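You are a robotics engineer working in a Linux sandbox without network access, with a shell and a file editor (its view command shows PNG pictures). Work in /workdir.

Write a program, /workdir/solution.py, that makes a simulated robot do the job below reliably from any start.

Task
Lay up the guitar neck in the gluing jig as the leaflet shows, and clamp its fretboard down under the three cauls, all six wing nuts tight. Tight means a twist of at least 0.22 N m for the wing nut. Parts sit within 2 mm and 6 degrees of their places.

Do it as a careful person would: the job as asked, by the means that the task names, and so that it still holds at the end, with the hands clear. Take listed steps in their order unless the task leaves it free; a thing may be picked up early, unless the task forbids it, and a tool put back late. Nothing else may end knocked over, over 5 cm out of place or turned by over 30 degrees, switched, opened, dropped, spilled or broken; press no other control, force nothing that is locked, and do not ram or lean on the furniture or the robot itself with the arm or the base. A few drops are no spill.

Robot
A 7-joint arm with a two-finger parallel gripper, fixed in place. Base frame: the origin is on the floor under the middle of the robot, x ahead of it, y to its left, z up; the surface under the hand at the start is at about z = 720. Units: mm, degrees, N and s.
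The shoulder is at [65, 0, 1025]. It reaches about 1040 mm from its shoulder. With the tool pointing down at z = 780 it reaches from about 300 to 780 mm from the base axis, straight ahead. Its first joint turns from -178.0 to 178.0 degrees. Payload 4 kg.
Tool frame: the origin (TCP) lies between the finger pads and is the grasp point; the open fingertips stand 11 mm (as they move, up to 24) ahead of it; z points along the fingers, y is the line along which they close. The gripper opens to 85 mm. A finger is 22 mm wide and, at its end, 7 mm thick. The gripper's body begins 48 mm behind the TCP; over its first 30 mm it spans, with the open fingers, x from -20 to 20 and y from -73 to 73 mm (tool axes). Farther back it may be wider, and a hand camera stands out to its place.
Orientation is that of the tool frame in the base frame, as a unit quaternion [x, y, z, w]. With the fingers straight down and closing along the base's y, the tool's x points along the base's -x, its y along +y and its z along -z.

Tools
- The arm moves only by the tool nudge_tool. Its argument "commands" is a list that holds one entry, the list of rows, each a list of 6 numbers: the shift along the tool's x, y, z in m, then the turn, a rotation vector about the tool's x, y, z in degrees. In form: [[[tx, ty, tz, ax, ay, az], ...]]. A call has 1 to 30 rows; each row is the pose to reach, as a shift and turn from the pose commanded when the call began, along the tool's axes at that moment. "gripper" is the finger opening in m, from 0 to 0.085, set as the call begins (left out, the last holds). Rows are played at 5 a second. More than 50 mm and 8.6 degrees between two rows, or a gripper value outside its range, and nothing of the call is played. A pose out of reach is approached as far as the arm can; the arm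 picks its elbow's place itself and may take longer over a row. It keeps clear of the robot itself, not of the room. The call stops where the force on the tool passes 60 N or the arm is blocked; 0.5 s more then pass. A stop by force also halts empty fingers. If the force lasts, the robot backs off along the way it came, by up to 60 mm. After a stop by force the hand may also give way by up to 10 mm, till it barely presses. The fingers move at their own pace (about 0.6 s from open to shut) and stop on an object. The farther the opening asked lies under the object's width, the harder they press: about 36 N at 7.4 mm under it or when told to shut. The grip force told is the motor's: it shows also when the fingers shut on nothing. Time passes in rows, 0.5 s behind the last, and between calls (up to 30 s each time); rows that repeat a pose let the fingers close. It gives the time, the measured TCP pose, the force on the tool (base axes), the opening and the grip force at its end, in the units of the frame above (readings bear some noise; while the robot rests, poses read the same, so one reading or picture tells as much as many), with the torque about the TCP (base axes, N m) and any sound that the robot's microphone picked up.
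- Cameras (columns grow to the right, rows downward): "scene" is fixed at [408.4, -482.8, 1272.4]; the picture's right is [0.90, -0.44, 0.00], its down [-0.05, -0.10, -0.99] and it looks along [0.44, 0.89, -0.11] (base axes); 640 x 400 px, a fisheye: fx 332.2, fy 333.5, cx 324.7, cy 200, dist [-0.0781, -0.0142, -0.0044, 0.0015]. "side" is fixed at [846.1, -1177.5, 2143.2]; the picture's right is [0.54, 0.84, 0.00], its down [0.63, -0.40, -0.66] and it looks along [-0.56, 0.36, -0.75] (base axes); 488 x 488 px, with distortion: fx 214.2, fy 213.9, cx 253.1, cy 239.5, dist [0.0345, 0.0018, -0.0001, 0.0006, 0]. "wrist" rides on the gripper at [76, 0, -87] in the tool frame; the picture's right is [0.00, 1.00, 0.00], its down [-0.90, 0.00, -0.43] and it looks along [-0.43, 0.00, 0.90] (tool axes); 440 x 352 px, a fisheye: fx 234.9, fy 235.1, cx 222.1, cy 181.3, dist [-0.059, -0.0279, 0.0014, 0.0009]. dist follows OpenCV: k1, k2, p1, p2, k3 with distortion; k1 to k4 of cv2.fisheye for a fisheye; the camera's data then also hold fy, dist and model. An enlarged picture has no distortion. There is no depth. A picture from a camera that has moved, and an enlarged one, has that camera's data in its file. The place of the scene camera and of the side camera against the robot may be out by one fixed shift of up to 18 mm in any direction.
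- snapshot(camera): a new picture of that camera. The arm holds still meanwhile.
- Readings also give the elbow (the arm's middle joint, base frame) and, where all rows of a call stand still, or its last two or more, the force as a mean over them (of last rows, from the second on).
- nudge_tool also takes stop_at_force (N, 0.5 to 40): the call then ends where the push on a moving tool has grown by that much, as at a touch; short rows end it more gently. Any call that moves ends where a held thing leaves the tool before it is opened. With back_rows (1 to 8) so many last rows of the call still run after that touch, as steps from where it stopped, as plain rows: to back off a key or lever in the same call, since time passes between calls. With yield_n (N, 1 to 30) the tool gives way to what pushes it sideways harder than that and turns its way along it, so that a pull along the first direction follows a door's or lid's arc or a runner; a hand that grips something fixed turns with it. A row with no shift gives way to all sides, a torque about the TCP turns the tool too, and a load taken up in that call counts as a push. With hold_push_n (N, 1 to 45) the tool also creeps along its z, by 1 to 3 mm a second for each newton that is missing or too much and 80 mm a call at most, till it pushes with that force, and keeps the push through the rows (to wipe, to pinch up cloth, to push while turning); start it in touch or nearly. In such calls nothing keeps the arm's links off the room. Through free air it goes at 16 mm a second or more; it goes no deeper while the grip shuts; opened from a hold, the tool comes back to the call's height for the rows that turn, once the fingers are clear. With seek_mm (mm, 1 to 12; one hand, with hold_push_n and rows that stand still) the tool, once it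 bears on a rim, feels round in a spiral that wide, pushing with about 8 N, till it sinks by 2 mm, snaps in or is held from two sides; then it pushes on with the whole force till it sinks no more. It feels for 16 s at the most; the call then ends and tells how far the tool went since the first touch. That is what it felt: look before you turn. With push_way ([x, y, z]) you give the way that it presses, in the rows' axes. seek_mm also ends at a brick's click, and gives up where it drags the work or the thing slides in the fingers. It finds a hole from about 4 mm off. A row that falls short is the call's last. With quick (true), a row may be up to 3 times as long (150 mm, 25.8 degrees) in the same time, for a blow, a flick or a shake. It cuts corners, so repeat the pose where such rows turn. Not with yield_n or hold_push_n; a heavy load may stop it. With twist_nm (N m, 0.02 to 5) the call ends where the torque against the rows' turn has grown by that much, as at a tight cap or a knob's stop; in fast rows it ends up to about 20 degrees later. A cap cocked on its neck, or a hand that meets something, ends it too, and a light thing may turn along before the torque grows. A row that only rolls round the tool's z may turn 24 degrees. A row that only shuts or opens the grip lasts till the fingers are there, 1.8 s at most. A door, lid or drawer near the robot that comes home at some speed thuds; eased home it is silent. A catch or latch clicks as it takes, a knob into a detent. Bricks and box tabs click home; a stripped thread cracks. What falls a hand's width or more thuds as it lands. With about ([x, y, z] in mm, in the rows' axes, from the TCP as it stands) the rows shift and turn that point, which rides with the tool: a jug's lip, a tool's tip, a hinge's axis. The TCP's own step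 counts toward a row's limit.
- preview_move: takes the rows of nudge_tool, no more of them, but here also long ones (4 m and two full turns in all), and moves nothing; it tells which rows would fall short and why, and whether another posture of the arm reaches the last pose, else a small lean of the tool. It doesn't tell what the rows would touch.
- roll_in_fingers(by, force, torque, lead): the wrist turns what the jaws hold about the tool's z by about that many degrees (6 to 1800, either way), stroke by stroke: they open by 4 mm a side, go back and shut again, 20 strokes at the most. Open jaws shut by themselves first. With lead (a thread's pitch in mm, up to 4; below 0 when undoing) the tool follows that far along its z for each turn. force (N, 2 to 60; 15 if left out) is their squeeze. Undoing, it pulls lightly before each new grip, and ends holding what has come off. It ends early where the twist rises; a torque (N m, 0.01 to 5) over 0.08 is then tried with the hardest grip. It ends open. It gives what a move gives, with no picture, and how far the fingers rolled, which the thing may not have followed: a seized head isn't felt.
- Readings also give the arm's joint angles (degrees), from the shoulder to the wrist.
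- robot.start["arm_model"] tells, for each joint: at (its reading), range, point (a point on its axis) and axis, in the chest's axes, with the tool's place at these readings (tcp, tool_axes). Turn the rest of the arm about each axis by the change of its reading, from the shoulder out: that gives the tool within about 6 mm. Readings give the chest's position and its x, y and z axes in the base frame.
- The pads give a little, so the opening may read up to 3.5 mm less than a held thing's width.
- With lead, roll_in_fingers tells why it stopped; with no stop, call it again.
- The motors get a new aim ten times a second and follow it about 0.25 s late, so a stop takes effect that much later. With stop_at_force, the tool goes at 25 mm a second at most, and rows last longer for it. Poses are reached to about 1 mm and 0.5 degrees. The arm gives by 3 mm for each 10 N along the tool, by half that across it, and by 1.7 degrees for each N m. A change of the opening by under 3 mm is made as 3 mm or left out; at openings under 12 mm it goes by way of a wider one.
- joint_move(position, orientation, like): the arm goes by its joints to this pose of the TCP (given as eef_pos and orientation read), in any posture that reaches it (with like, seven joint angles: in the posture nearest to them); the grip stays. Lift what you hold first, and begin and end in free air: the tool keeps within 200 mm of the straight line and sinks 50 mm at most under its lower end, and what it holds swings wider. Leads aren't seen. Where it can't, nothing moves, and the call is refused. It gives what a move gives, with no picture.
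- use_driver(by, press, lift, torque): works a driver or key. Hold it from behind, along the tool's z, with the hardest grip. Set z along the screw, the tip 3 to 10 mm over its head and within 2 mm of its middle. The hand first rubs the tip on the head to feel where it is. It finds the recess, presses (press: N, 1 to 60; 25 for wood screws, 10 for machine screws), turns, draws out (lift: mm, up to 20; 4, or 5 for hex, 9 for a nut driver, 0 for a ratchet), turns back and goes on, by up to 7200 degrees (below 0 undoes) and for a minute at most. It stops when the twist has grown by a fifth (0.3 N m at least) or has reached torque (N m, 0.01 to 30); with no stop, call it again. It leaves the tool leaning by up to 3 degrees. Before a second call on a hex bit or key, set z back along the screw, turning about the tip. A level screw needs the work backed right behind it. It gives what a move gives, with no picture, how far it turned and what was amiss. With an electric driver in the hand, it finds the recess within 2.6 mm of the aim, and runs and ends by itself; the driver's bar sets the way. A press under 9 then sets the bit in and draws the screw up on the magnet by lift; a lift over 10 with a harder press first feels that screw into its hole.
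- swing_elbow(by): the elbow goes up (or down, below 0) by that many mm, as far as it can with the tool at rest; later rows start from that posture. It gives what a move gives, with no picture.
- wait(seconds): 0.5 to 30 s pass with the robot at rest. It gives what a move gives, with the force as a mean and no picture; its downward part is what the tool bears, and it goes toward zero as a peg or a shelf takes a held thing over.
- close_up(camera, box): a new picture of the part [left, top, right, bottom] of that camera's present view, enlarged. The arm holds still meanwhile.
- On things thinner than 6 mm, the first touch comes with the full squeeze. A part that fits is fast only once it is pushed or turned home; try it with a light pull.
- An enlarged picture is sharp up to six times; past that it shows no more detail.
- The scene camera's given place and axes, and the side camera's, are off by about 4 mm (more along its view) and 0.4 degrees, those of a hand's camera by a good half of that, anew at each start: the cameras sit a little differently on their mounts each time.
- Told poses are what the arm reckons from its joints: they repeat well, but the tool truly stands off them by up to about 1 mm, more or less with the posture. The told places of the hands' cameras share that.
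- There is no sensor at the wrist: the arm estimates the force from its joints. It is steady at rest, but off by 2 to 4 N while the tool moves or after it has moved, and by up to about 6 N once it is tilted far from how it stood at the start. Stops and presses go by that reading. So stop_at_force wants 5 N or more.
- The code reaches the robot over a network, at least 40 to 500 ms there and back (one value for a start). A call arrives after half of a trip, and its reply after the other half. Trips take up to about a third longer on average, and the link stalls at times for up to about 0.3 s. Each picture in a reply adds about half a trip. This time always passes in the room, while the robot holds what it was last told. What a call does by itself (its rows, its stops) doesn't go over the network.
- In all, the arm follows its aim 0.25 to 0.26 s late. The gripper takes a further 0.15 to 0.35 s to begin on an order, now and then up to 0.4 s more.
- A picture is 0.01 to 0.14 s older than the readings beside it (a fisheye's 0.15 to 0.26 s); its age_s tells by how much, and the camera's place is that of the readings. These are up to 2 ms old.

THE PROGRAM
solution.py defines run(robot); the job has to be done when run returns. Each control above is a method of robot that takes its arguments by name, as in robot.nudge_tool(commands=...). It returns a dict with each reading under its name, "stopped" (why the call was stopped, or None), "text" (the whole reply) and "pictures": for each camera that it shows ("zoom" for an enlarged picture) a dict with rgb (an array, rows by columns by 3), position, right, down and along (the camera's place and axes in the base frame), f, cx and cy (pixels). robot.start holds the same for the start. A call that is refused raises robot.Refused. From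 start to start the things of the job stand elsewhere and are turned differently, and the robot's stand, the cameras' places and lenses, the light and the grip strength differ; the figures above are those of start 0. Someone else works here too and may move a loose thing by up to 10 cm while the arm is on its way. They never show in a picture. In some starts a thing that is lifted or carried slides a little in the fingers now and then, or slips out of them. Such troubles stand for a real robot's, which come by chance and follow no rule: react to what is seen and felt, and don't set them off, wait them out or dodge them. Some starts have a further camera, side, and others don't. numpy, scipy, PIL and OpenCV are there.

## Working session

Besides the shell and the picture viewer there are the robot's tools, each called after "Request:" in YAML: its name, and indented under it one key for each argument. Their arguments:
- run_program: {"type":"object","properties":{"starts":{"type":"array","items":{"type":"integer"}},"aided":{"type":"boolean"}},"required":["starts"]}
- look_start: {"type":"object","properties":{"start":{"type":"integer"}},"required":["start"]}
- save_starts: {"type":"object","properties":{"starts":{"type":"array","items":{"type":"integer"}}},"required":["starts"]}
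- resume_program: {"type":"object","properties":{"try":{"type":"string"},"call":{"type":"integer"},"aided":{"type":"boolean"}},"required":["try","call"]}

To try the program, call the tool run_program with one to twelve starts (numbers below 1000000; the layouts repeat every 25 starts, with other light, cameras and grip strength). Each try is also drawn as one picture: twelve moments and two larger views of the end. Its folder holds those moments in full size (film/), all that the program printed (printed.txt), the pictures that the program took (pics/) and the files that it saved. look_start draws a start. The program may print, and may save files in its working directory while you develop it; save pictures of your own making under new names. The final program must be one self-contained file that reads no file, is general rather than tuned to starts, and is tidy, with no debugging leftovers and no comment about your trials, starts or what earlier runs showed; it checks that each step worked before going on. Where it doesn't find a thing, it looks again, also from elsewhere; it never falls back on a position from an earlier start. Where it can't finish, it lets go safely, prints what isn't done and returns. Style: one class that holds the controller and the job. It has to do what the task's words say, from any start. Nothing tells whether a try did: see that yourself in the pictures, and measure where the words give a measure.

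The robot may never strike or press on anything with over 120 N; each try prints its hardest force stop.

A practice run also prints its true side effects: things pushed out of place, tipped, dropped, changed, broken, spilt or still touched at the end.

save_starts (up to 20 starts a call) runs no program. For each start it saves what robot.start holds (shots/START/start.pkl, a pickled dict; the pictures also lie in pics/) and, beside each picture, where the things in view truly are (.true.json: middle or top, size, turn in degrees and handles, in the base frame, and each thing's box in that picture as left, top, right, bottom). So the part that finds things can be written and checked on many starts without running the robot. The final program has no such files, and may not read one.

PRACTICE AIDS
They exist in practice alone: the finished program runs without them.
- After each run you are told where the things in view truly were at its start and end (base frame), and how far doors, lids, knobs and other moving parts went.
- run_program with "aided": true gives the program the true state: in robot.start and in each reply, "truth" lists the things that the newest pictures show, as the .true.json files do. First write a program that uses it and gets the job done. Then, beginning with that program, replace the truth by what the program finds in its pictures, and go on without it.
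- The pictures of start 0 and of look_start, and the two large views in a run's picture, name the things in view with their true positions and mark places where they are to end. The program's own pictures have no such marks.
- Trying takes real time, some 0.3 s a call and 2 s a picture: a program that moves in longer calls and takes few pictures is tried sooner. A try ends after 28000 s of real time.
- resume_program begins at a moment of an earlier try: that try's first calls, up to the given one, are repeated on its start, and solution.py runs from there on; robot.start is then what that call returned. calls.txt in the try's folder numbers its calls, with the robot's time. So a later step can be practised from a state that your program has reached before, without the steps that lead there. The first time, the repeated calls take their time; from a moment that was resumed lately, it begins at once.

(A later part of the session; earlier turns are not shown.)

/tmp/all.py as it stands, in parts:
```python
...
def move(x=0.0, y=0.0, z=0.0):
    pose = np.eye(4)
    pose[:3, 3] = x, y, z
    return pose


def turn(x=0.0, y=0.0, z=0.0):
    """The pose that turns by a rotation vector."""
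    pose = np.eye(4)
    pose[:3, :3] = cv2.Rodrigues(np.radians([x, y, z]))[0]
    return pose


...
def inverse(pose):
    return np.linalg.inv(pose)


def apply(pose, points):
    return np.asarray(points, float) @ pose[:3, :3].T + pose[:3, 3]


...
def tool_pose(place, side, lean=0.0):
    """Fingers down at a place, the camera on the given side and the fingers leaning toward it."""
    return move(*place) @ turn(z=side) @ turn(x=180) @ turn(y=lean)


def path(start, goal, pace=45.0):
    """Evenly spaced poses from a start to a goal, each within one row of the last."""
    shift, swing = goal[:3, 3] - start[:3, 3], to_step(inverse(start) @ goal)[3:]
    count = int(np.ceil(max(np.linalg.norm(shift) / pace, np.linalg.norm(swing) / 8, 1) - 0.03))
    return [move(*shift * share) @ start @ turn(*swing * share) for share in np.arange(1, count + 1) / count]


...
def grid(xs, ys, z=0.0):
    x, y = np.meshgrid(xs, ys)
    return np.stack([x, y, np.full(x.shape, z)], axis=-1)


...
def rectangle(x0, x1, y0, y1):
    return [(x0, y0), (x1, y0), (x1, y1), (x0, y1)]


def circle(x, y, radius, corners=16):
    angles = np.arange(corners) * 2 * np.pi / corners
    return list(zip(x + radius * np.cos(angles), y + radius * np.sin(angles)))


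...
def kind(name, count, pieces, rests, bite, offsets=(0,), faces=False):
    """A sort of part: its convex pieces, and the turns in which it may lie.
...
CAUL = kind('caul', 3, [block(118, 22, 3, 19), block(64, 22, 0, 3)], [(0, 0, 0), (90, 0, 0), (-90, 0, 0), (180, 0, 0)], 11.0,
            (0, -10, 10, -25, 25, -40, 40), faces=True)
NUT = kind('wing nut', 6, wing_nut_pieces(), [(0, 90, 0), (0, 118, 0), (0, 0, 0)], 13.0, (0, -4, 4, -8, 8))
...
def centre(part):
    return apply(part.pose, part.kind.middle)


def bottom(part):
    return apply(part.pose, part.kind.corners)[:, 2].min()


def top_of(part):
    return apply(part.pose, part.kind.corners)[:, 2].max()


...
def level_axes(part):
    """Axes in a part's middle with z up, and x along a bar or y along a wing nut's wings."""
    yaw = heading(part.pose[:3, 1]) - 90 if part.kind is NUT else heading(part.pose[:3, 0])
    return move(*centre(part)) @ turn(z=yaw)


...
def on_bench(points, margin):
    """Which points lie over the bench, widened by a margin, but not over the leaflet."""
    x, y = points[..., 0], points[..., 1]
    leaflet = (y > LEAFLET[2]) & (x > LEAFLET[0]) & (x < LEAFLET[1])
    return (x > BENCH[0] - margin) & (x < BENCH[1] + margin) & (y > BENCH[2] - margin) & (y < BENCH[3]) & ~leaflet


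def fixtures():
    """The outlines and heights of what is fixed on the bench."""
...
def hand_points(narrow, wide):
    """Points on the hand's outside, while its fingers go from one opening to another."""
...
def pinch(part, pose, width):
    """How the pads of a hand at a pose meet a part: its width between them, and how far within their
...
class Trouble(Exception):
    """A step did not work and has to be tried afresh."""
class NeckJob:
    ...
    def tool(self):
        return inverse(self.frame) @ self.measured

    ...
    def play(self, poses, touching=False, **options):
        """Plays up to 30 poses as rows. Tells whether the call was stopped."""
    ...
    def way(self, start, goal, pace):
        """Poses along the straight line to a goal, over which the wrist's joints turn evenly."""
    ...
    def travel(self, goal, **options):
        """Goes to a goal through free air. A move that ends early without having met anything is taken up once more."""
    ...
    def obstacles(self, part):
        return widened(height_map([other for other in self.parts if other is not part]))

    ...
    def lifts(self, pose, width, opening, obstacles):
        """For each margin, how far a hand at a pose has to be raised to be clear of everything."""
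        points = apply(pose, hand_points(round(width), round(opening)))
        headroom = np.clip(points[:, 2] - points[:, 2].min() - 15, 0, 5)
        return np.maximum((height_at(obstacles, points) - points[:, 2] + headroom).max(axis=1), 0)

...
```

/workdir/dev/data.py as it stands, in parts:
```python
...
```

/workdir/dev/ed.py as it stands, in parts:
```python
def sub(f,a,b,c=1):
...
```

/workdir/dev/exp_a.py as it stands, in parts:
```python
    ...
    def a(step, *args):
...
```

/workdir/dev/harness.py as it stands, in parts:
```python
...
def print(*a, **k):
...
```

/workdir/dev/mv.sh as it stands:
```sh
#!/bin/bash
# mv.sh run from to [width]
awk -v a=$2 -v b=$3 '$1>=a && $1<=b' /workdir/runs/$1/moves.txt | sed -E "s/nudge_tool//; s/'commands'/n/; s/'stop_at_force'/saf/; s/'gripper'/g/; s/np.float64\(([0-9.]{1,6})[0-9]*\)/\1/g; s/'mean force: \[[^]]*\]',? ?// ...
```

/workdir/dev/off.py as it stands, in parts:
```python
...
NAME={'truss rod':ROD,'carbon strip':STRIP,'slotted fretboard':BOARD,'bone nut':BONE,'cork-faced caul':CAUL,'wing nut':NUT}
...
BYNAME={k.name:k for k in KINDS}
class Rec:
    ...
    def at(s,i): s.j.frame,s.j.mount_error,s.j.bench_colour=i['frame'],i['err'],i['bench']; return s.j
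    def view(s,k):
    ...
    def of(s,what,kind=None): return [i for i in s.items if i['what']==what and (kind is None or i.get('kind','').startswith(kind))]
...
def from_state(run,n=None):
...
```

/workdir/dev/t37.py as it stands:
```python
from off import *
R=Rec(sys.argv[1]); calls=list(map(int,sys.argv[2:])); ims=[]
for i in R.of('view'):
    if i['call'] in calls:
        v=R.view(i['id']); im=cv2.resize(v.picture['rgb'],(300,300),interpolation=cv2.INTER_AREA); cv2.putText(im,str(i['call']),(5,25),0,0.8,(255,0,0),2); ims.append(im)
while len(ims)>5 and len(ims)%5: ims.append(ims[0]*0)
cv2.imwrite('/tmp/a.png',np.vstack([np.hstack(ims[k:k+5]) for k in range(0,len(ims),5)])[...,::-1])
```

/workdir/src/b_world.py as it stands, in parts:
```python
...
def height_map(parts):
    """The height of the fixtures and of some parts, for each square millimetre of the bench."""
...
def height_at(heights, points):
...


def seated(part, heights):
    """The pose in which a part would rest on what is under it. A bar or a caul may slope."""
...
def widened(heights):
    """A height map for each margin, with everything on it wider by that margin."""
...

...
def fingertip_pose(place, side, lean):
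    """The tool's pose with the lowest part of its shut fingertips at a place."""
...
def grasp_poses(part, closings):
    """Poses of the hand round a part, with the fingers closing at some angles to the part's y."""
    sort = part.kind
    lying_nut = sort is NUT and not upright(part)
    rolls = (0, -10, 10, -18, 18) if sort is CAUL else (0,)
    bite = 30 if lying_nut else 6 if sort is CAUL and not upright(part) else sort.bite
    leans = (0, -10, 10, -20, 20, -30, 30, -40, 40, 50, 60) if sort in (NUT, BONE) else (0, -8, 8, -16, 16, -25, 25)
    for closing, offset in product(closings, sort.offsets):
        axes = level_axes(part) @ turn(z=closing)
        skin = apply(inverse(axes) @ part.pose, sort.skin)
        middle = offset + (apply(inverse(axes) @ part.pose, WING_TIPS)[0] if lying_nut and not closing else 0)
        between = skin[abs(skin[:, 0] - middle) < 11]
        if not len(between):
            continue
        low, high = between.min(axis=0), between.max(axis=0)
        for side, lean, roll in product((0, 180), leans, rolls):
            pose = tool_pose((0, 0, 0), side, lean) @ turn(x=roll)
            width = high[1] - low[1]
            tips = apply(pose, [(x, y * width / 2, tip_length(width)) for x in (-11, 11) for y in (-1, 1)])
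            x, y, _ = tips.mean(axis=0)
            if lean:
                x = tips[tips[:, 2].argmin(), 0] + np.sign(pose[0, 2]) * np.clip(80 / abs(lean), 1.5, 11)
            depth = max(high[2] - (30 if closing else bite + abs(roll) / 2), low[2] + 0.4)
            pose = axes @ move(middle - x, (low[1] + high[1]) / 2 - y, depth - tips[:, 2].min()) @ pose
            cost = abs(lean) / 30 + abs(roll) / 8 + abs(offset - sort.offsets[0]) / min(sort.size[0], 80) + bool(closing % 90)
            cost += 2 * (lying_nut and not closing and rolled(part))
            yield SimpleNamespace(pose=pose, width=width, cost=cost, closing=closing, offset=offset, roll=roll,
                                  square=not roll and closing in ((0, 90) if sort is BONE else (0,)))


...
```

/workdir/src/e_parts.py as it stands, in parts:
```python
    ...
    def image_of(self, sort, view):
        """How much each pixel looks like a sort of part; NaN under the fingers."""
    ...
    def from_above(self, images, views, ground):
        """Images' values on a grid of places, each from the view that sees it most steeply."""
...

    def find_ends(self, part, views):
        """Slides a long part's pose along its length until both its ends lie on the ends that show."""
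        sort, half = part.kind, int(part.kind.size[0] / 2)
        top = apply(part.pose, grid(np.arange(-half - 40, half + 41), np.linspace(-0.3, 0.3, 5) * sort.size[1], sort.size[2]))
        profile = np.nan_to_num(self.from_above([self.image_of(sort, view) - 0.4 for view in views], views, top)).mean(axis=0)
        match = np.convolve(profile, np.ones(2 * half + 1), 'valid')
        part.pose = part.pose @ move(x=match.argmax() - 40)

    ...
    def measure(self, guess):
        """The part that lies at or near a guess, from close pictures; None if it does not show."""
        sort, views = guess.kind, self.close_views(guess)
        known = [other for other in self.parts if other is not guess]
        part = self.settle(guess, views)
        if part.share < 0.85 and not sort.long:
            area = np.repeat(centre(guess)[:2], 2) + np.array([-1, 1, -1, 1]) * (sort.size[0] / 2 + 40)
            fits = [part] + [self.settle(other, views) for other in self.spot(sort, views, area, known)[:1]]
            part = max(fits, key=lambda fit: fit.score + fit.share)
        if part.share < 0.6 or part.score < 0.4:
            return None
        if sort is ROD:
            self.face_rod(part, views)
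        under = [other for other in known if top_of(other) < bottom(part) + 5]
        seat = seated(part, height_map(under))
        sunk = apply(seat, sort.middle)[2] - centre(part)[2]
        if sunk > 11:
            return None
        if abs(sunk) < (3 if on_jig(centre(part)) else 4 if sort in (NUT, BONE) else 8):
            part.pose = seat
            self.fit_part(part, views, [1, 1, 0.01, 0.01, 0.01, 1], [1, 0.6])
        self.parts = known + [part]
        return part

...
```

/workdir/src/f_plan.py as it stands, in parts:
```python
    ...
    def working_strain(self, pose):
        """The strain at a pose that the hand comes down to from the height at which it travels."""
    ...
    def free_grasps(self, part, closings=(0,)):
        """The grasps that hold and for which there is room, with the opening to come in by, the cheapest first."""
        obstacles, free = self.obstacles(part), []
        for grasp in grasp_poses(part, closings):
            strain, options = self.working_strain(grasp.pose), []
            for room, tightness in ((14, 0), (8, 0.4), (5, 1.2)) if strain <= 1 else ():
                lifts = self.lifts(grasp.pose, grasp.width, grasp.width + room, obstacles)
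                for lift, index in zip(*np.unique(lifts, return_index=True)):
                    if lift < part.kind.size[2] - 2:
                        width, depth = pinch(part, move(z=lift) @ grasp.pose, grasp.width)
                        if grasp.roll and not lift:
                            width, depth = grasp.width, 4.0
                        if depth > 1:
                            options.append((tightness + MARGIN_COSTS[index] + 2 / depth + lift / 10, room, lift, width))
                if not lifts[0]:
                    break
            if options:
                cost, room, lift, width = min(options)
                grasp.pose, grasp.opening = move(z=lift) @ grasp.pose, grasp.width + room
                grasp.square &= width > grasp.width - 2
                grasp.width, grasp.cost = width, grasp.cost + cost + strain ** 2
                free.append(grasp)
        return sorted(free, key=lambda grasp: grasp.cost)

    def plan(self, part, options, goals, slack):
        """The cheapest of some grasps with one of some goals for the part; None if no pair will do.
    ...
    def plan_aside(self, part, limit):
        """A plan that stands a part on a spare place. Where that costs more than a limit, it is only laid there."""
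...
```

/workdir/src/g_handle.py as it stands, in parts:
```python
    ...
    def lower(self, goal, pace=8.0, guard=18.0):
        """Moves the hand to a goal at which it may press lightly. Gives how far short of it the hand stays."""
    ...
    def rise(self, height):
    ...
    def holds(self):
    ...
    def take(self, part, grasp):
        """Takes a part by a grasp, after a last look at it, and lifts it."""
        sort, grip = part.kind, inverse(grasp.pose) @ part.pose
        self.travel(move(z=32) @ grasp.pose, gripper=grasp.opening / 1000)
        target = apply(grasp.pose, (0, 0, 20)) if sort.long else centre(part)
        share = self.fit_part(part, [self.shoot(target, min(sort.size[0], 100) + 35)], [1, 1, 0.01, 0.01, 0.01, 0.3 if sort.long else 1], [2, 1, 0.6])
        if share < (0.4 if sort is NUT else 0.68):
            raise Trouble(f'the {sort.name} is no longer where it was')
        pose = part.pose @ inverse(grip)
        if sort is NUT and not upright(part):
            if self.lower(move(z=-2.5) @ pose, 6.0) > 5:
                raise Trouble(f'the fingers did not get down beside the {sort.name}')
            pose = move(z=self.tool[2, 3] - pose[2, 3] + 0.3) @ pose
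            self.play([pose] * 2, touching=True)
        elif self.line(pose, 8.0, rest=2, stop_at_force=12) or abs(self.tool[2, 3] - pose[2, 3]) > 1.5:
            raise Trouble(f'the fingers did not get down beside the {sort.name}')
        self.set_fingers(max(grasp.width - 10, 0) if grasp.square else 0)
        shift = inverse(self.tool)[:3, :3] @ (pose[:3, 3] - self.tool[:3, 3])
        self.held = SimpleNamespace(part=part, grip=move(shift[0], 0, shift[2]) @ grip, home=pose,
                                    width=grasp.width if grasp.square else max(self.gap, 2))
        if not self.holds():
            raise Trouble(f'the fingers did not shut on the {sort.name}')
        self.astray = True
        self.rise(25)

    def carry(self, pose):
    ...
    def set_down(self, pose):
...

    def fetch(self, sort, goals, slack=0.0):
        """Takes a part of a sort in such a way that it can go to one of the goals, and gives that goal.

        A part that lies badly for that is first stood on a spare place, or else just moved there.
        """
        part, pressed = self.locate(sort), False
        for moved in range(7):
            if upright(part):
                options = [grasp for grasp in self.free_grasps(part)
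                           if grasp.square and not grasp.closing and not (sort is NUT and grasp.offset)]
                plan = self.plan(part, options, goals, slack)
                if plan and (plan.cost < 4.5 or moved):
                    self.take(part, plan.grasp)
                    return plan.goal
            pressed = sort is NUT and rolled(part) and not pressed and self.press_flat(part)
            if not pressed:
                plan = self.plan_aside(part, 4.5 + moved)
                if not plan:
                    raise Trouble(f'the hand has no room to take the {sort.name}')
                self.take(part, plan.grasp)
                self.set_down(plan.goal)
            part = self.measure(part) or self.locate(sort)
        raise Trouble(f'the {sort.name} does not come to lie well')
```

View /tmp/a.png

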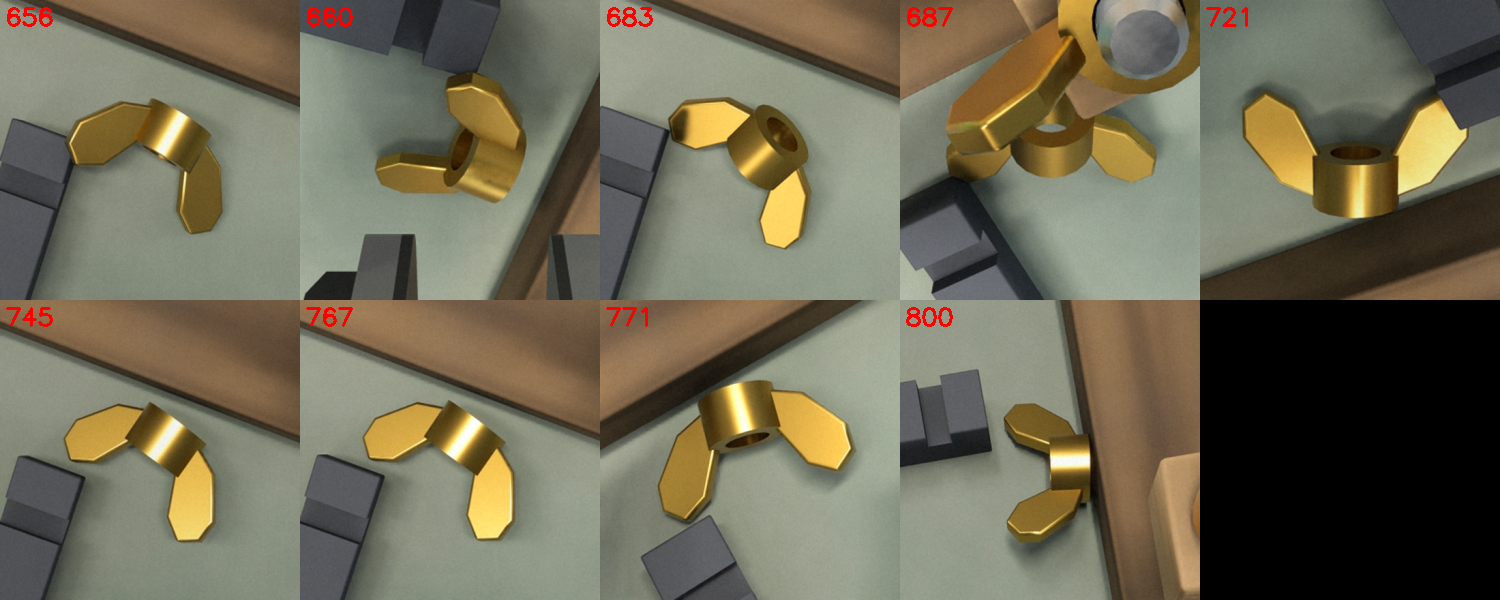

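```bash
cd /workdir/dev; cat t21.py; cat t23.py | head -20; grep -B3 -A3 "no room" ../runs/036_start50/log.txt | cut -c1-120;  grep -B2 -A2 "did not shut\|slipped" ../runs/036_start5[389]/log.txt | cut -c20-130
```

```text
from off import *
import re
# every pick: kind, tilt, roll, lean of the hand, outcome
for d in sorted(glob.glob(f'/workdir/runs/{sys.argv[1]}_start*'),key=lambda s:int(s.split('start')[1])):
    run=d.split('/')[-1]; R=Rec(run+'/'[:0]) if False else None
    R=Rec.__new__(Rec); R.dir=d; R.items=[]; f=open(d+'/rec.pkl','rb')
    while True:
        try: R.items.append(pickle.load(f))
        except Exception: break
    V={i['id']:i for i in R.items if i['what']=='view'}
    tr=[(int(a),b) for a,b in re.findall(r'\[(\d+)\] (.*)',open(d+'/printed.txt').read())]
    out=[]; prev=None
    for i in R.items:
        if i['what']=='fit' and len(i['args'][1])==3:
            T=inverse(i['frame'])@V[i['views'][0]]['tool']; P=i['result']; rel=inverse(P)@T
            lean=np.degrees(np.arccos(-T[2,2])); tilt=np.degrees(np.arccos(min(P[2,2],1))); roll=np.degrees(np.arcsin(P[2,1])); clo=np.degrees(np.arccos(abs(rel[1,1])))
            t=[('SLIP' if 'slip' in b else 'SHUT' if 'shut' in b else b[-12:])+f'@{a}' for a,b in tr if 0<=a-i['call']<=12 and 'lie well' not in b and 'laid' not in b]
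            s=f"{i['kind'].split()[0][:4]}{lean:.0f}"+(f"/t{tilt:.0f}" if tilt>20 else '')+(f"r{roll:.0f}" if abs(roll)>7 else '')+(f"c{clo:.0f}" if clo>25 else '')+''.join(' **'+x for x in t)
            if s==prev: out[-1]+='+'
            else: out.append(s)
            prev=s
    print(run[4:],' '.join(out))
from off import *
# the life of the nuts: every settle and every take
for run in sys.argv[1:]:
    R=Rec(run); print(run); last=None
    for i in R.items:
        if i.get('kind')!='wing nut' or i['what'] not in('settle','fit'): continue
        if i['what']=='fit' and len(i['args'][1])!=3: continue
        P=i['result']; tilt=np.degrees(np.arccos(min(P[2,2],1))); roll=np.degrees(np.arcsin(P[2,1])); c=apply(P,NUT.middle)
        v=R.V[i['views'][0]]; T=[(np.linalg.norm(apply(inverse(i['frame']),t['centre'])-c),t) for t in v['truth'] if t['name']=='wing nut']
        t=min(T,key=lambda q:q[0]) if T else (0,{'tilt':-1})
        if i['what']=='settle': s=f"   [{i['call']}] seen {c.round(0)} t{tilt:.0f} r{roll:.0f} yaw {heading(P[:3,1])-90:.0f} true t{t[1]['tilt']} d{t[0]:.1f} sh {i['share']:.2f}"
        else:
            H=inverse(i['frame'])@v['tool']; s=f"[{i['call']}] TAKE lean {np.degrees(np.arccos(-H[2,2])):.0f} clo {np.degrees(np.arccos(abs((inverse(P)@H)[1,1]))):.0f}"
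        if tilt>20 and not (abs(tilt-119)<2 and last and abs(last-119)<2 and i['call']>760 and run[-1] in '046'): print(s)
        last=tilt
== lay_board call 148 t=310.5
  [152] settle bone nut at [ -95.4 -285.6   -2.5] tilt 90 share 0.79 score 0.54
  [152] settle bone nut at [ -65.9 -285.6   -2.6] tilt 90 share 0.82 score 0.50
Trouble: the hand has no room to take the bone nut.
  [174] settle bone nut at [ 296.8 -170.     5. ] tilt 0 share 1.00 score 0.60
   feel [49.]
   squared 44.0 18.2 [-0.4  0.6 -0.3]
/log.txt-== tighten call 461 t=1111.1
/log.txt-  [466] settle wing nut at [-400.1 -239.1    9.8] tilt 90 share 0.96 score 0.90
/log.txt:Trouble: the fingers did not shut on the wing nut.
/log.txt-  [494] settle wing nut at [-403.2 -232.2    8.8] tilt 91 share 1.00 score 0.93
/log.txt-  [502] settle wing nut at [-403.8 -235.1    7.6] tilt 117 share 0.98 score 0.94

/log.txt-== tighten call 662 t=1598.5
/log.txt-  [667] settle wing nut at [-538.   -67.1    6.2] tilt 91 share 0.99 score 0.95
/log.txt:Trouble: the wing nut slipped out of the fingers.
/log.txt-  [696] settle wing nut at [-252.9 -119.9    5.1] tilt 119 share 1.00 score 0.96
/log.txt-  [704] INHAND wing nut [-0.6 -6.   3.3] tilt 8

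/log.txt-== tighten call 610 t=1676.5
/log.txt-  [615] settle wing nut at [-381.5 -218.     8.4] tilt 120 share 0.90 score 0.93
/log.txt:Trouble: the fingers did not shut on the wing nut.
/log.txt-  [643] settle wing nut at [-381.5 -217.8    9. ] tilt 120 share 0.90 score 0.92
/log.txt:Trouble: the fingers did not shut on the wing nut.
/log.txt-  [670] settle wing nut at [-381.9 -214.9    9.4] tilt 120 share 0.91 score 0.92
/log.txt-  [686] settle wing nut at [ -76.2 -130.2    6.8] tilt 119 share 0.99 score 0.95
```

```bash
cd /workdir/dev; cat lay.py | head -30; cat > t38.py <<'E'
from off import *
import json
A={}
for d in sorted(glob.glob('/workdir/runs/036_start*')):
    R=Rec(d.split('/')[-1]); seen=[]
    for i in R.of('view'):
        if i['call']>27 and i['call']<60:
            for t in i['truth']:
                c=apply(inverse(i['frame']),t['centre'])
                if t['name'] in NAME and c[2]<14 and not any(n==t['name'] and np.linalg.norm(c-q)<12 for n,q in seen): seen.append((t['name'],c))
    for n,c in seen: A.setdefault(n,[]).append(c[:2])
im=np.full((460,1160,3),255,np.uint8)
for o,t in fixtures():
    P=np.array(o,float); cv2.polylines(im,[np.c_[(P[:,0]+720),(150-P[:,1])].round().astype(np.int32)],True,(0,0,0),1)
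cv2.rectangle(im,(20,0),(1135,440),(0,150,0),1)
for n,col in (('wing nut',(0,160,200)),('bone nut',(255,0,0)),('cork-faced caul',(0,0,255)),('carbon strip',(90,90,90))):
    P=np.array(A[n]); print(n,len(P),P.min(0),P.max(0))
    for x,y in P: cv2.circle(im,(int(x+720),int(150-y)),5,col,-1)
cv2.imwrite('/tmp/a.png',im)
E
python3 t38.py
```

```text
import json,glob,numpy as np,pickle
def truth(n):
    out=[]
    for c in ('scene','wrist','side'):
        try: d=json.load(open(f'/workdir/shots/{n}/pics/000_{c}.true.json'))
        except FileNotFoundError: continue
        for t in d['things']:
            if not any(t['name']==u['name'] and t['centre']==u['centre'] for u in out): out.append(t)
    return out
def frame(T):
    rod=[t for t in T if t['name']=='truss rod'][0]
    a=np.radians(round(rod['yaw']/45)*45); ex=np.array([np.cos(a),np.sin(a)]); ey=np.array([-ex[1],ex[0]])
    o=np.array(rod['centre'][:2])+75.2*ex+164.5*ey
    return o,ex,ey,np.degrees(a)
if __name__=='__main__':
  for n in range(12):
    T=truth(n); o,ex,ey,a=frame(T); s=pickle.load(open(f'/workdir/shots/{n}/start.pkl','rb'))
    rb=-o; print(n,'O',o.round(),'yaw',a,'robot in J',round(rb@ex),round(rb@ey),'tcp',s['eef_pos'],'chest',s['chest position'], list(s['pictures']))
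    for nm in ('carbon strip','bone nut','cork-faced caul','wing nut'):
        print('    ',nm,' '.join(f"({(np.array(t['centre'][:2])-o)@ex:.0f},{(np.array(t['centre'][:2])-o)@ey:.0f},z{t['centre'][2]-720:.0f},y{(t['yaw']-a+180)%360-180:.0f},t{t['tilt']},r{np.hypot(*t['centre'][:2]):.0f})" for t in T if t['name']==nm))
  print(set(t['name'] for n in range(12) for t in truth(n)))
wing nut 72 [-572.93 -292.28] [-200.72   59.55]
bone nut 12 [ -23.07 -287.92] [385.36 -52.13]
cork-faced caul 36 [ 186.49 -273.54] [377.17  79.95]
carbon strip 24 [-343.29 -280.31] [ 27.39 -95.14]
```

View /tmp/a.png

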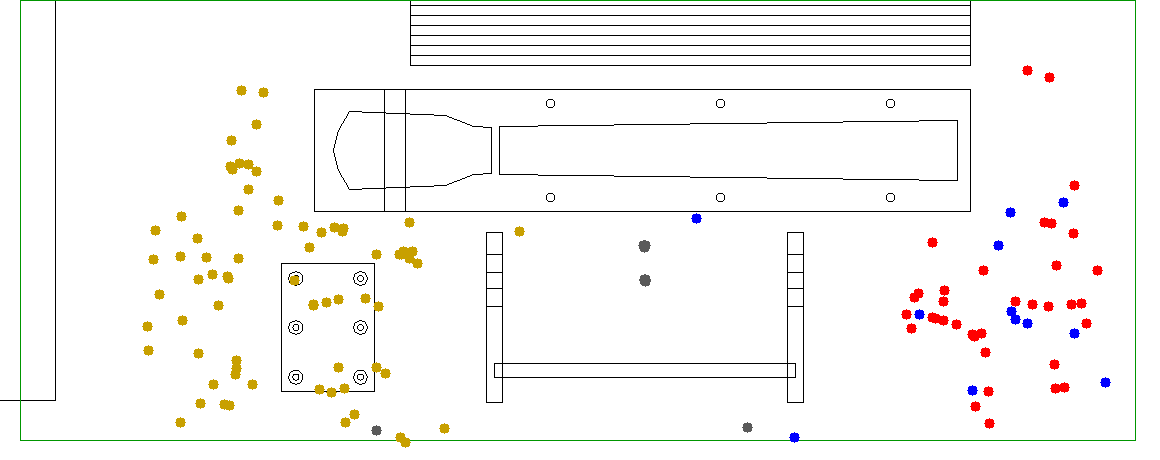

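```bash
cd /workdir/dev; cat > t39.py <<'E'
from off import *
import re
rows=[]
for d in sorted(glob.glob('/workdir/runs/036_start*')+glob.glob('/workdir/runs/027_start*')):
    run=d.split('/')[-1]; R=Rec(run)
    ns=sorted(int(f.split('state')[-1][:-4]) for f in glob.glob(d+'/state*.pkl'))
    tr=[(int(a),b) for a,b in re.findall(r'\[(\d+)\] (.*)',open(d+'/printed.txt').read())]
    for i in R.of('fit','wing'):
        if len(i['args'][1])!=3 or i['result'][2,2]>0.9 or i['share']<0.4: continue
        j=from_state(run,max(n for n in ns if n<i['call'])); v=R.V[i['views'][0]]
        p=SimpleNamespace(kind=NUT,pose=i['pose'],placed=False); c=centre(p)
        j.parts=[q for q in j.parts if np.linalg.norm(centre(q)-c)>12 and (q.placed or q.kind is NUT)]
        T=move(z=-32)@inverse(i['frame'])@v['tool']; clo=np.degrees(np.arccos(abs((inverse(level_axes(p))@T)[1,1])))
        sk=apply(inverse(T)@p.pose,NUT.skin); w=np.ptp(sk[abs(sk[:,0])<11,1])
        L=j.lifts(T,w,max(v['gap'],w),j.obstacles(p)); W,depth=pinch(p,T,w)
        tip=apply(T,hand_points(round(w),round(w)))[:,2].min()
        t=[('SLIP' if 'slip' in b else 'SHUT' if 'shut' in b else b[-12:]) for a,b in tr if 0<=a-i['call']<=7]
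        rows.append((f"{run[:3]}/{run[9:]} [{i['call']}] at {c.round()} r{np.degrees(np.arcsin(p.pose[2,1])):.0f} clo {clo:.0f} lean {np.degrees(np.arccos(-T[2,2])):.0f} w {w:.0f} gap {v['gap']:.0f} lifts {L.round()} tip {tip:.1f} depth {depth:.1f} {t}",clo,t,L,tip))
print(len(rows),'plain ok',sum(1 for r in rows if r[1]<8 and not r[2]))
for r in rows:
    if r[1]>8 or r[2] or r[3][1]>1: print(r[0])
E
python3 t39.py
```

```text
178 plain ok 152
027/25 [718] at [-479.  -14.    7.] r-4 clo 90 lean 20 w 20 gap 34 lifts [0. 0. 0. 0.] tip 0.5 depth 3.7 []
027/27 [799] at [-472.  -38.    7.] r0 clo 90 lean 10 w 20 gap 34 lifts [0. 0. 0. 0.] tip 0.3 depth 3.2 []
027/27 [905] at [-377.  -77.    7.] r3 clo 60 lean 10 w 14 gap 27 lifts [12.  0.  0.  0.] tip 0.5 depth 6.2 []
027/30 [441] at [-310. -109.    7.] r-3 clo 0 lean 0 w 38 gap 52 lifts [0. 0. 0. 0.] tip 0.8 depth 6.8 ['SLIP']
027/30 [842] at [-255. -150.    6.] r-1 clo 60 lean 0 w 28 gap 42 lifts [6. 0. 0. 0.] tip 0.4 depth 2.4 []
027/30 [858] at [ -83. -165.    6.] r-0 clo 0 lean 30 w 38 gap 52 lifts [0. 0. 0. 0.] tip -0.1 depth 3.7 ['SLIP']
027/33 [694] at [-264. -197.    6.] r-0 clo 0 lean 0 w 38 gap 52 lifts [2. 2. 0. 0.] tip 5.8 depth 1.1 []
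027/33 [876] at [-441.  -51.    7.] r2 clo 90 lean 10 w 20 gap 34 lifts [0. 0. 0. 0.] tip 0.0 depth 3.5 []
027/34 [715] at [-382. -219.    8.] r-0 clo 0 lean 0 w 38 gap 52 lifts [0. 0. 0. 0.] tip 8.0 depth 1.1 ['SHUT']
027/34 [749] at [-377. -225.    9.] r-18 clo 90 lean 10 w 20 gap 34 lifts [0. 0. 0. 0.] tip 2.4 depth 7.7 []
027/34 [836] at [-378.  -82.    7.] r0 clo 90 lean 10 w 20 gap 34 lifts [0. 0. 0. 0.] tip 0.8 depth 4.8 []
027/35 [1082] at [-386.  -77.    7.] r4 clo 60 lean 10 w 14 gap 28 lifts [0. 0. 0. 0.] tip -0.1 depth 6.3 []
036/50 [773] at [-479.  -14.    7.] r-2 clo 90 lean 20 w 20 gap 34 lifts [0. 0. 0. 0.] tip 0.9 depth 2.2 []
036/51 [660] at [-201.  -82.    8.] r-22 clo 60 lean 10 w 28 gap 18 lifts [2. 2. 2. 2.] tip 14.2 depth 0.0 ['SHUT']
036/51 [687] at [-199.  -85.    6.] r0 clo 0 lean 0 w 38 gap 46 lifts [1. 1. 0. 0.] tip 15.0 depth 1.0 ['SHUT']
036/51 [721] at [-199.  -84.    7.] r0 clo 0 lean 20 w 38 gap 52 lifts [0. 0. 0. 0.] tip 10.9 depth 0.9 ['SLIP']
036/51 [771] at [-205.  -76.    9.] r17 clo 15 lean 50 w 37 gap 51 lifts [6. 4. 2. 0.] tip 3.0 depth 1.2 [' on its way.']
036/53 [469] at [-400. -239.    9.] r2 clo 0 lean 10 w 38 gap 52 lifts [0. 0. 0. 0.] tip 8.2 depth 1.4 ['SHUT']
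036/53 [790] at [-398.  -82.    7.] r0 clo 90 lean 0 w 20 gap 34 lifts [14.  0.  0.  0.] tip 1.2 depth 5.8 []
036/58 [669] at [-538.  -67.    7.] r0 clo 0 lean 30 w 38 gap 52 lifts [0. 0. 0. 0.] tip 0.5 depth 5.4 ['SLIP']
036/58 [698] at [-253. -120.    6.] r-1 clo 30 lean 0 w 35 gap 49 lifts [0. 0. 0. 0.] tip 0.6 depth 5.1 []
036/58 [797] at [-441.  -51.    7.] r-0 clo 90 lean 10 w 20 gap 34 lifts [0. 0. 0. 0.] tip 0.8 depth 2.8 []
036/59 [617] at [-381. -218.    8.] r-0 clo 0 lean 0 w 38 gap 52 lifts [0. 0. 0. 0.] tip 8.4 depth 0.8 ['SHUT']
036/59 [645] at [-382. -218.    8.] r-1 clo 0 lean 0 w 38 gap 52 lifts [1. 1. 1. 1.] tip 7.3 depth 1.7 ['SHUT']
036/59 [759] at [-377.  -81.   11.] r4 clo 90 lean 0 w 20 gap 34 lifts [0. 0. 0. 0.] tip 4.2 depth 5.9 []
036/60 [644] at [-386.  -77.    7.] r3 clo 60 lean 10 w 14 gap 27 lifts [0. 0. 0. 0.] tip 0.8 depth 5.8 []
036/61 [666] at [-342. -216.    7.] r18 clo 90 lean 20 w 20 gap 32 lifts [0. 0. 0. 0.] tip 3.2 depth 2.7 []
```

```bash
cd /workdir/dev; grep -n "settle\|==\|Trouble" ../runs/036_start52/log.txt | head -24 | cut -c1-120; ./mv.sh 036_start52 80 87 170; cat > t40.py <<'E'
from off import *
R=Rec('036_start52')
print([(t['centre'],t['tilt']) for t in R.of('view')[-1]['truth'] if 'strip' in t['name']])
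print([(i['call'],i['views']) for i in R.of('settle')][:8])
E
python3 t40.py; ls ../runs/036_start51/state*
```

```text
1:== measure_up call 27 t=61.0
2:  [51] settle truss rod at [ -66.  -164.1   13.2] tilt 0 share 0.91 score 0.83
6:== lay_bar call 70 t=168.7
7:  [78] settle carbon strip at [-74.9 -96.   12.2] tilt 0 share 0.91 score 0.60
8:Trouble: the carbon strip slipped out of the fingers.
9:  [110] settle carbon strip at [-74.9 -97.5  10.8] tilt 0 share 0.73 score 0.35
10:  [134] settle carbon strip at [-70.8 -97.1   9.2] tilt 0 share 0.73 score 0.35
11:  [142] settle carbon strip at [ -75.1 -130.1   12.8] tilt 0 share 0.89 score 0.62
15:== lay_bar call 160 t=369.3
16:  [168] settle carbon strip at [-74.7 -97.1   9.5] tilt 0 share 0.71 score 0.36
17:  [192] settle carbon strip at [-74.5 -97.1   9.4] tilt 0 share 0.68 score 0.36
18:  [200] settle carbon strip at [   0.  -291.8   -4.5] tilt 0 share 0.66 score 0.04
19:  [224] settle carbon strip at [-74.9 -97.5  11.8] tilt 0 share 0.69 score 0.36
20:  [232] settle carbon strip at [  38.7 -291.6   -4.4] tilt 0 share 0.65 score 0.05
21:  [256] settle carbon strip at [-70.8 -96.9   9.7] tilt 0 share 0.69 score 0.36
22:  [264] settle carbon strip at [ 103.4 -293.1   -3.9] tilt 0 share 0.40 score 0.19
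23:  [272] settle carbon strip at [ 205.9 -238.9   12.5] tilt 1 share 0.09 score 0.04
24:Trouble: no carbon strip was found.
25:  [296] settle carbon strip at [-74.6 -97.2   9.7] tilt 0 share 0.68 score 0.36
26:  [320] settle carbon strip at [-74.6 -97.    9.5] tilt 0 share 0.70 score 0.35
27:  [328] settle carbon strip at [   6.  -291.9   -4.8] tilt 0 share 0.65 score 0.04
28:  [352] settle carbon strip at [-71.1 -97.1   9.5] tilt 0 share 0.70 score 0.36
29:  [360] settle carbon strip at [  34.5 -291.8   -4.3] tilt 0 share 0.64 score 0.05
30:  [384] settle carbon strip at [-74.6 -97.    9.7] tilt 0 share 0.70 score 0.35
81 191.6  {n: 6,saf: 12} p [-55.0,-96.1,35.4] F [0.0,1.6,1.8] T [-0.3,-0.09,0.11] gap 18.5 0.1 [58,48,3,92,-3,40,-99]
82 193.0  {n: 1,g: 0.0} p [-55.0,-96.0,35.7] F [-0.5,1.6,1.7] T [-0.33,-0.11,0.13] gap 4.5 40.5 [58,48,3,92,-3,40,-99]
83 194.5  {n: 4} p [-54.7,-96.5,60.7] F [-0.1,2.7,-0.8] T [-0.36,-0.13,-0.06] gap 4.5 40.7 [58,45,3,92,-3,43,-99]
84 196.2  {n: 12} p [-41.0,-77.9,117.6] F [0.7,1.0,1.7] T [-0.18,0.02,0.14] gap 0.0 35.6 [56,42,3,86,-4,53,-97] stopped in row 5: the held thing left the tool; the comman
85 197.6  {n: 1,g: 0.01} p [-41.1,-78.0,117.3] F [0.6,1.0,2.3] T [-0.18,-0.03,0.14] gap 10.1 0.2 [56,42,3,86,-4,53,-97]
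86 199.3  {n: 5} p [-41.1,-77.9,158.4] F [-0.5,0.8,0.2] T [-0.13,-0.15,0.08] gap 10.1 0.0 [56,39,3,83,-3,58,-97]
87 204.5  {n: 15,g: 0.085} p [289.9,-69.6,240.5] F [-0.4,-0.1,0.0] T [0.02,-0.17,0.0] gap 85.0 0.1 [6,36,-20,75,9,62,19]
[([467.0, 459.0, 755.0], 0), ([329.0, 439.0, 734.0], 63)]
[(51, [18, 19, 20, 21]), (78, [24, 25, 26, 27]), (110, [37, 38, 39, 40]), (134, [49, 50, 51, 52]), (142, [53, 54, 55, 56]), (168, [59, 60, 61, 62]), (192, [71, 72, 73, 74]), (200, [75, 76, 77, 78])]
../runs/036_start51/state1200.pkl
../runs/036_start51/state1203.pkl
../runs/036_start51/state123.pkl
../runs/036_start51/state148.pkl
../runs/036_start51/state171.pkl
../runs/036_start51/state190.pkl
../runs/036_start51/state208.pkl
../runs/036_start51/state226.pkl
../runs/036_start51/state26.pkl
../runs/036_start51/state299.pkl
../runs/036_start51/state380.pkl
../runs/036_start51/state430.pkl
../runs/036_start51/state496.pkl
../runs/036_start51/state560.pkl
../runs/036_start51/state590.pkl
../runs/036_start51/state654.pkl
../runs/036_start51/state69.pkl
../runs/036_start51/state95.pkl
```

```bash
cd /workdir/dev; python3 t37.py 036_start52 72 74 76 78 80 104 106 108 110 100
```

```text
(no output)
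```

View /tmp/a.png

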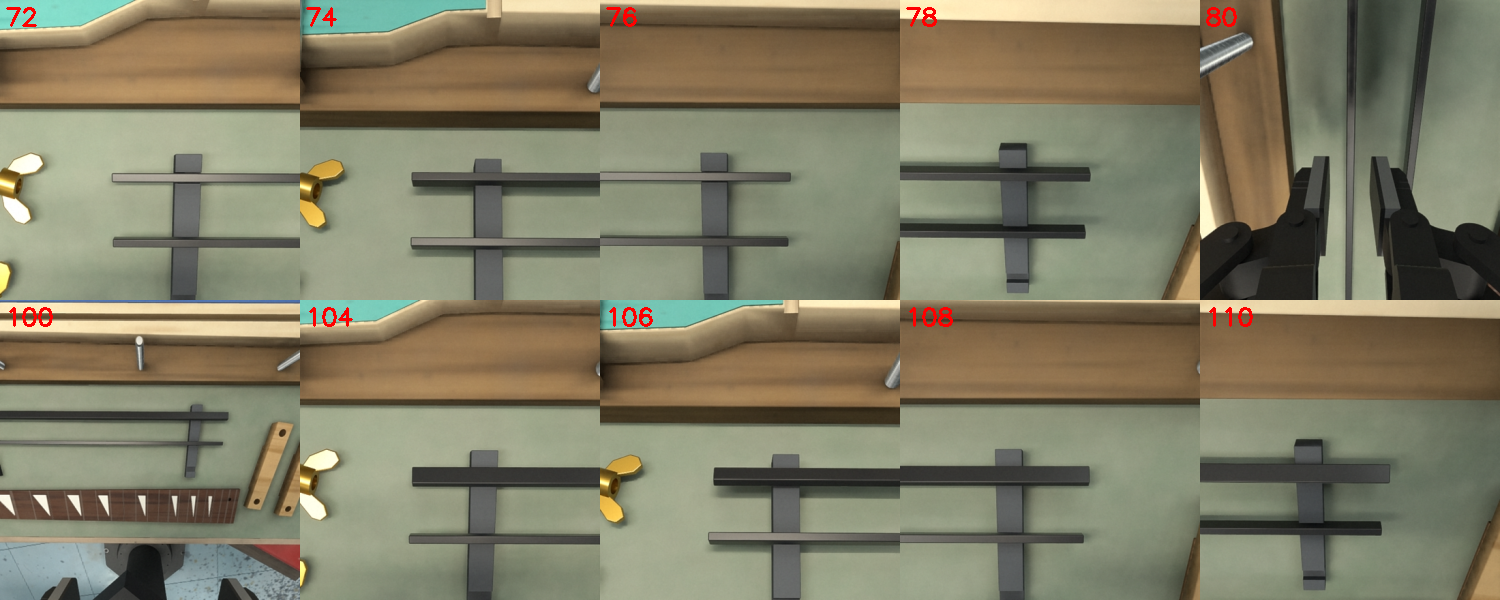

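```bash
cd /workdir; python3 - <<'E'
import sys; sys.path.insert(0,'dev')
from ed import *
sub('f_plan.py',"""                        if grasp.roll and not lift:
                            width, depth = grasp.width, 4.0
                        if depth > 1:
""","""                        if depth > (2.1 if part.kind is NUT else 1):
""")
sub('b_world.py',"""    rolls = (0, -10, 10, -18, 18) if sort is CAUL else (0,)
""","")
sub('b_world.py',"""        for side, lean, roll in product((0, 180), leans, rolls):
            pose = tool_pose((0, 0, 0), side, lean) @ turn(x=roll)
""","""        for side, lean in product((0, 180), leans):
            pose = tool_pose((0, 0, 0), side, lean)
""")
sub('b_world.py',"(30 if closing else bite + abs(roll) / 2)","(30 if closing else bite)")
sub('b_world.py',"abs(lean) / 30 + abs(roll) / 8 + abs(offset","abs(lean) / 30 + abs(offset")
sub('b_world.py',"""offset=offset, roll=roll,
                                  square=not roll and closing in""","""offset=offset,
                                  square=closing in""")
sub('g_handle.py',"""        if not self.holds():
            raise Trouble(f'the fingers did not shut on the {sort.name}')
        self.astray = True
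        self.rise(25)
""","""        if not self.holds() or np.linalg.norm(shift) > 6:
            self.held = None
            raise Trouble(f'the fingers did not shut on the {sort.name}')
        self.astray = True
        self.rise(25)
        if self.tool[2, 3] < pose[2, 3] + 18:
            self.held = None
            raise Trouble(f'the {sort.name} is caught')
""")
sub('g_handle.py',"""    def fetch(self""","""    def drag_out(self, part):
        \"\"\"Draws a small part out of a tight corner, under the shut fingertips. Tells whether there was a way.\"\"\"
        heights = height_map([other for other in self.parts if other is not part])
        obstacles, room = widened(heights), ndimage.distance_transform_edt(heights < bottom(part) + 3)
        skin = apply(part.pose, part.kind.skin)
        peak = apply(part.pose, (0, 0, 4.5)) + [0, 0, 7.25] if part.kind is NUT else np.r_[centre(part)[:2], top_of(part)]
        ways = []
        for direction, side, lean in product(range(0, 360, 15), range(0, 360, 30), (0, 15)):
            step = apply(turn(z=direction), (1, 0, 0))
            start = fingertip_pose(peak + 2 * step, side, lean)
            poses = [move(*step * length) @ start for length in range(0, 46, 9)]
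            strain = max(self.working_strain(poses[0]), self.strain(poses[-1]))
            if strain <= 1 and on_bench(peak + 45 * step, -15) and not any(self.lifts(pose, 0, 0, obstacles)[2] for pose in poses):
                rubs = np.mean([height_at(heights, skin + step * length) > skin[:, 2] + 1 for length in range(5, 46, 5)])
                ways.append((min(height_at(room, peak + 45 * step), 45) - 400 * rubs - strain - lean / 10, poses[0], poses[-1]))
        if not ways:
            return False
        _, start, end = max(ways, key=lambda way: way[0])
        self.travel(move(z=25) @ start, gripper=0.0)
        press = move(z=self.lower(move(z=-2) @ start, 4.0, 10.0) - 3.5)
        self.play([press @ pose for pose in path(start, end, 4.0)], touching=True, stop_at_force=25)
        part.pose = move(*(self.tool - start)[:2, 3]) @ part.pose
        self.rise(25)
        return True

    def fetch(self""")
sub('g_handle.py',"""                if not plan:
                    raise Trouble(f'the hand has no room to take the {sort.name}')
                self.take(part, plan.grasp)
                self.set_down(plan.goal)
""","""                if plan:
                    self.take(part, plan.grasp)
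                    self.set_down(plan.goal)
                elif sort.long or not self.drag_out(part):
                    raise Trouble(f'the hand has no room to take the {sort.name}')
""")
sub('e_parts.py',"""        if part.share < 0.6 or part.score < 0.4:
            return None
""","""        if part.share < 0.6 or part.score < 0.4 or sort is not NUT and self.runs_on(part, views):
            return None
""")
sub('e_parts.py',"seat = seated(part, height_map(under))","seat = seated(part, cv2.erode(height_map(under), np.ones((5, 5))))")
sub('e_parts.py',"""    def find_ends(self""","""    def runs_on(self, part, views):
        \"\"\"Whether what looks like a part goes on beyond both its ends, as the bench's rim does.\"\"\"
        images, beyond = [self.image_of(part.kind, view) for view in views], part.kind.size[0] / 2 + np.arange(3, 9)
        ends = [apply(level_axes(part), grid(sign * beyond, [-1, 0, 1], top_of(part) - centre(part)[2])) for sign in (-1, 1)]
        return min(self.from_above(images, views, end).mean() for end in ends) > 0.6 * part.score

    def find_ends(self""")
E
cat > dev/t41.py <<'E'
from off import *
import time
for run in sorted(glob.glob('/workdir/runs/036_start*')):
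    R=Rec(run.split('/')[-1]); out=[]
    for s in R.of('settle'):
        if s['kind']=='wing nut' or s['share']<0.6 or s['score']<0.3: continue
        j=R.at(s); V=[R.view(k) for k in s['views']]; p=SimpleNamespace(kind=BYNAME[s['kind']],pose=s['result'],score=s['score'])
        if j.runs_on(p,V): out.append((s['call'],s['kind'],centre(p).round()))
    print(run[-2:],out)
for run,call,st in (('036_start51',658,654),('036_start51',747,654),('036_start51',800,654),('036_start59',615,610),('036_start53',466,461)):
    R=Rec(run); s=[s for s in R.of('settle') if s['call']==call][0]; j=from_state(run,st)
    p=SimpleNamespace(kind=NUT,pose=s['result'],placed=False); j.parts=[q for q in j.parts if np.linalg.norm(centre(q)-centre(p))>14]+[p]
    p.pose=seated(p,cv2.erode(height_map([]),np.ones((5,5)))); t=time.time()
    pl=j.plan_aside(p,4.5); print(run,call,centre(p),pl and (round(pl.cost,1),round(pl.grasp.cost,1),pl.grasp.closing),round(time.time()-t))
    j.travel=lambda g,**k:print('  start',g[:3,3],g[:3,2]); j.lower=lambda *a:1.5; j.play=lambda P,**k:print('  end',P[-1][:3,3]); j.rise=lambda h:0; t=time.time()
    print('  ',j.drag_out(p),round(time.time()-t))
E
cd dev; python3 t41.py
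```

```text
50 [(152, 'bone nut', array([ -95., -286.,   -2.])), (152, 'bone nut', array([ -66., -286.,   -3.]))]
51 []
52 []
53 []
54 []
55 []
56 []
57 []
58 []
59 []
60 []
61 []
036_start51 658 [-200.63  -81.84    8.05] (np.float64(10.2), np.float64(9.2), 120) 18
  start [-198.2   -77.86   64.16] [ 0. -0. -1.]
  end [-166.38 -109.68   37.16]
   True 1
036_start51 747 [-205.25  -75.92    7.22] None 14
  start [-198.57  -69.86   65.78] [ 0.22  0.13 -0.97]
  end [-166.75 -101.68   38.78]
   True 0
036_start51 800 [-207.6   -71.99    7.17] None 15
   False 0
036_start59 615 [-381.45 -218.      8.23] (np.float64(3.2), np.float64(2.9), 0) 15
  start [-383.2  -224.51   67.47] [ 0. -0. -1.]
  end [-394.85 -267.97   40.47]
   True 2
036_start53 466 [-400.11 -239.06    9.15] (np.float64(4.4), np.float64(3.5), 0) 2
  start [-395.02 -237.11   65.61] [ 0. -0. -1.]
  end [-372.52 -276.08   38.61]
   True 2
```

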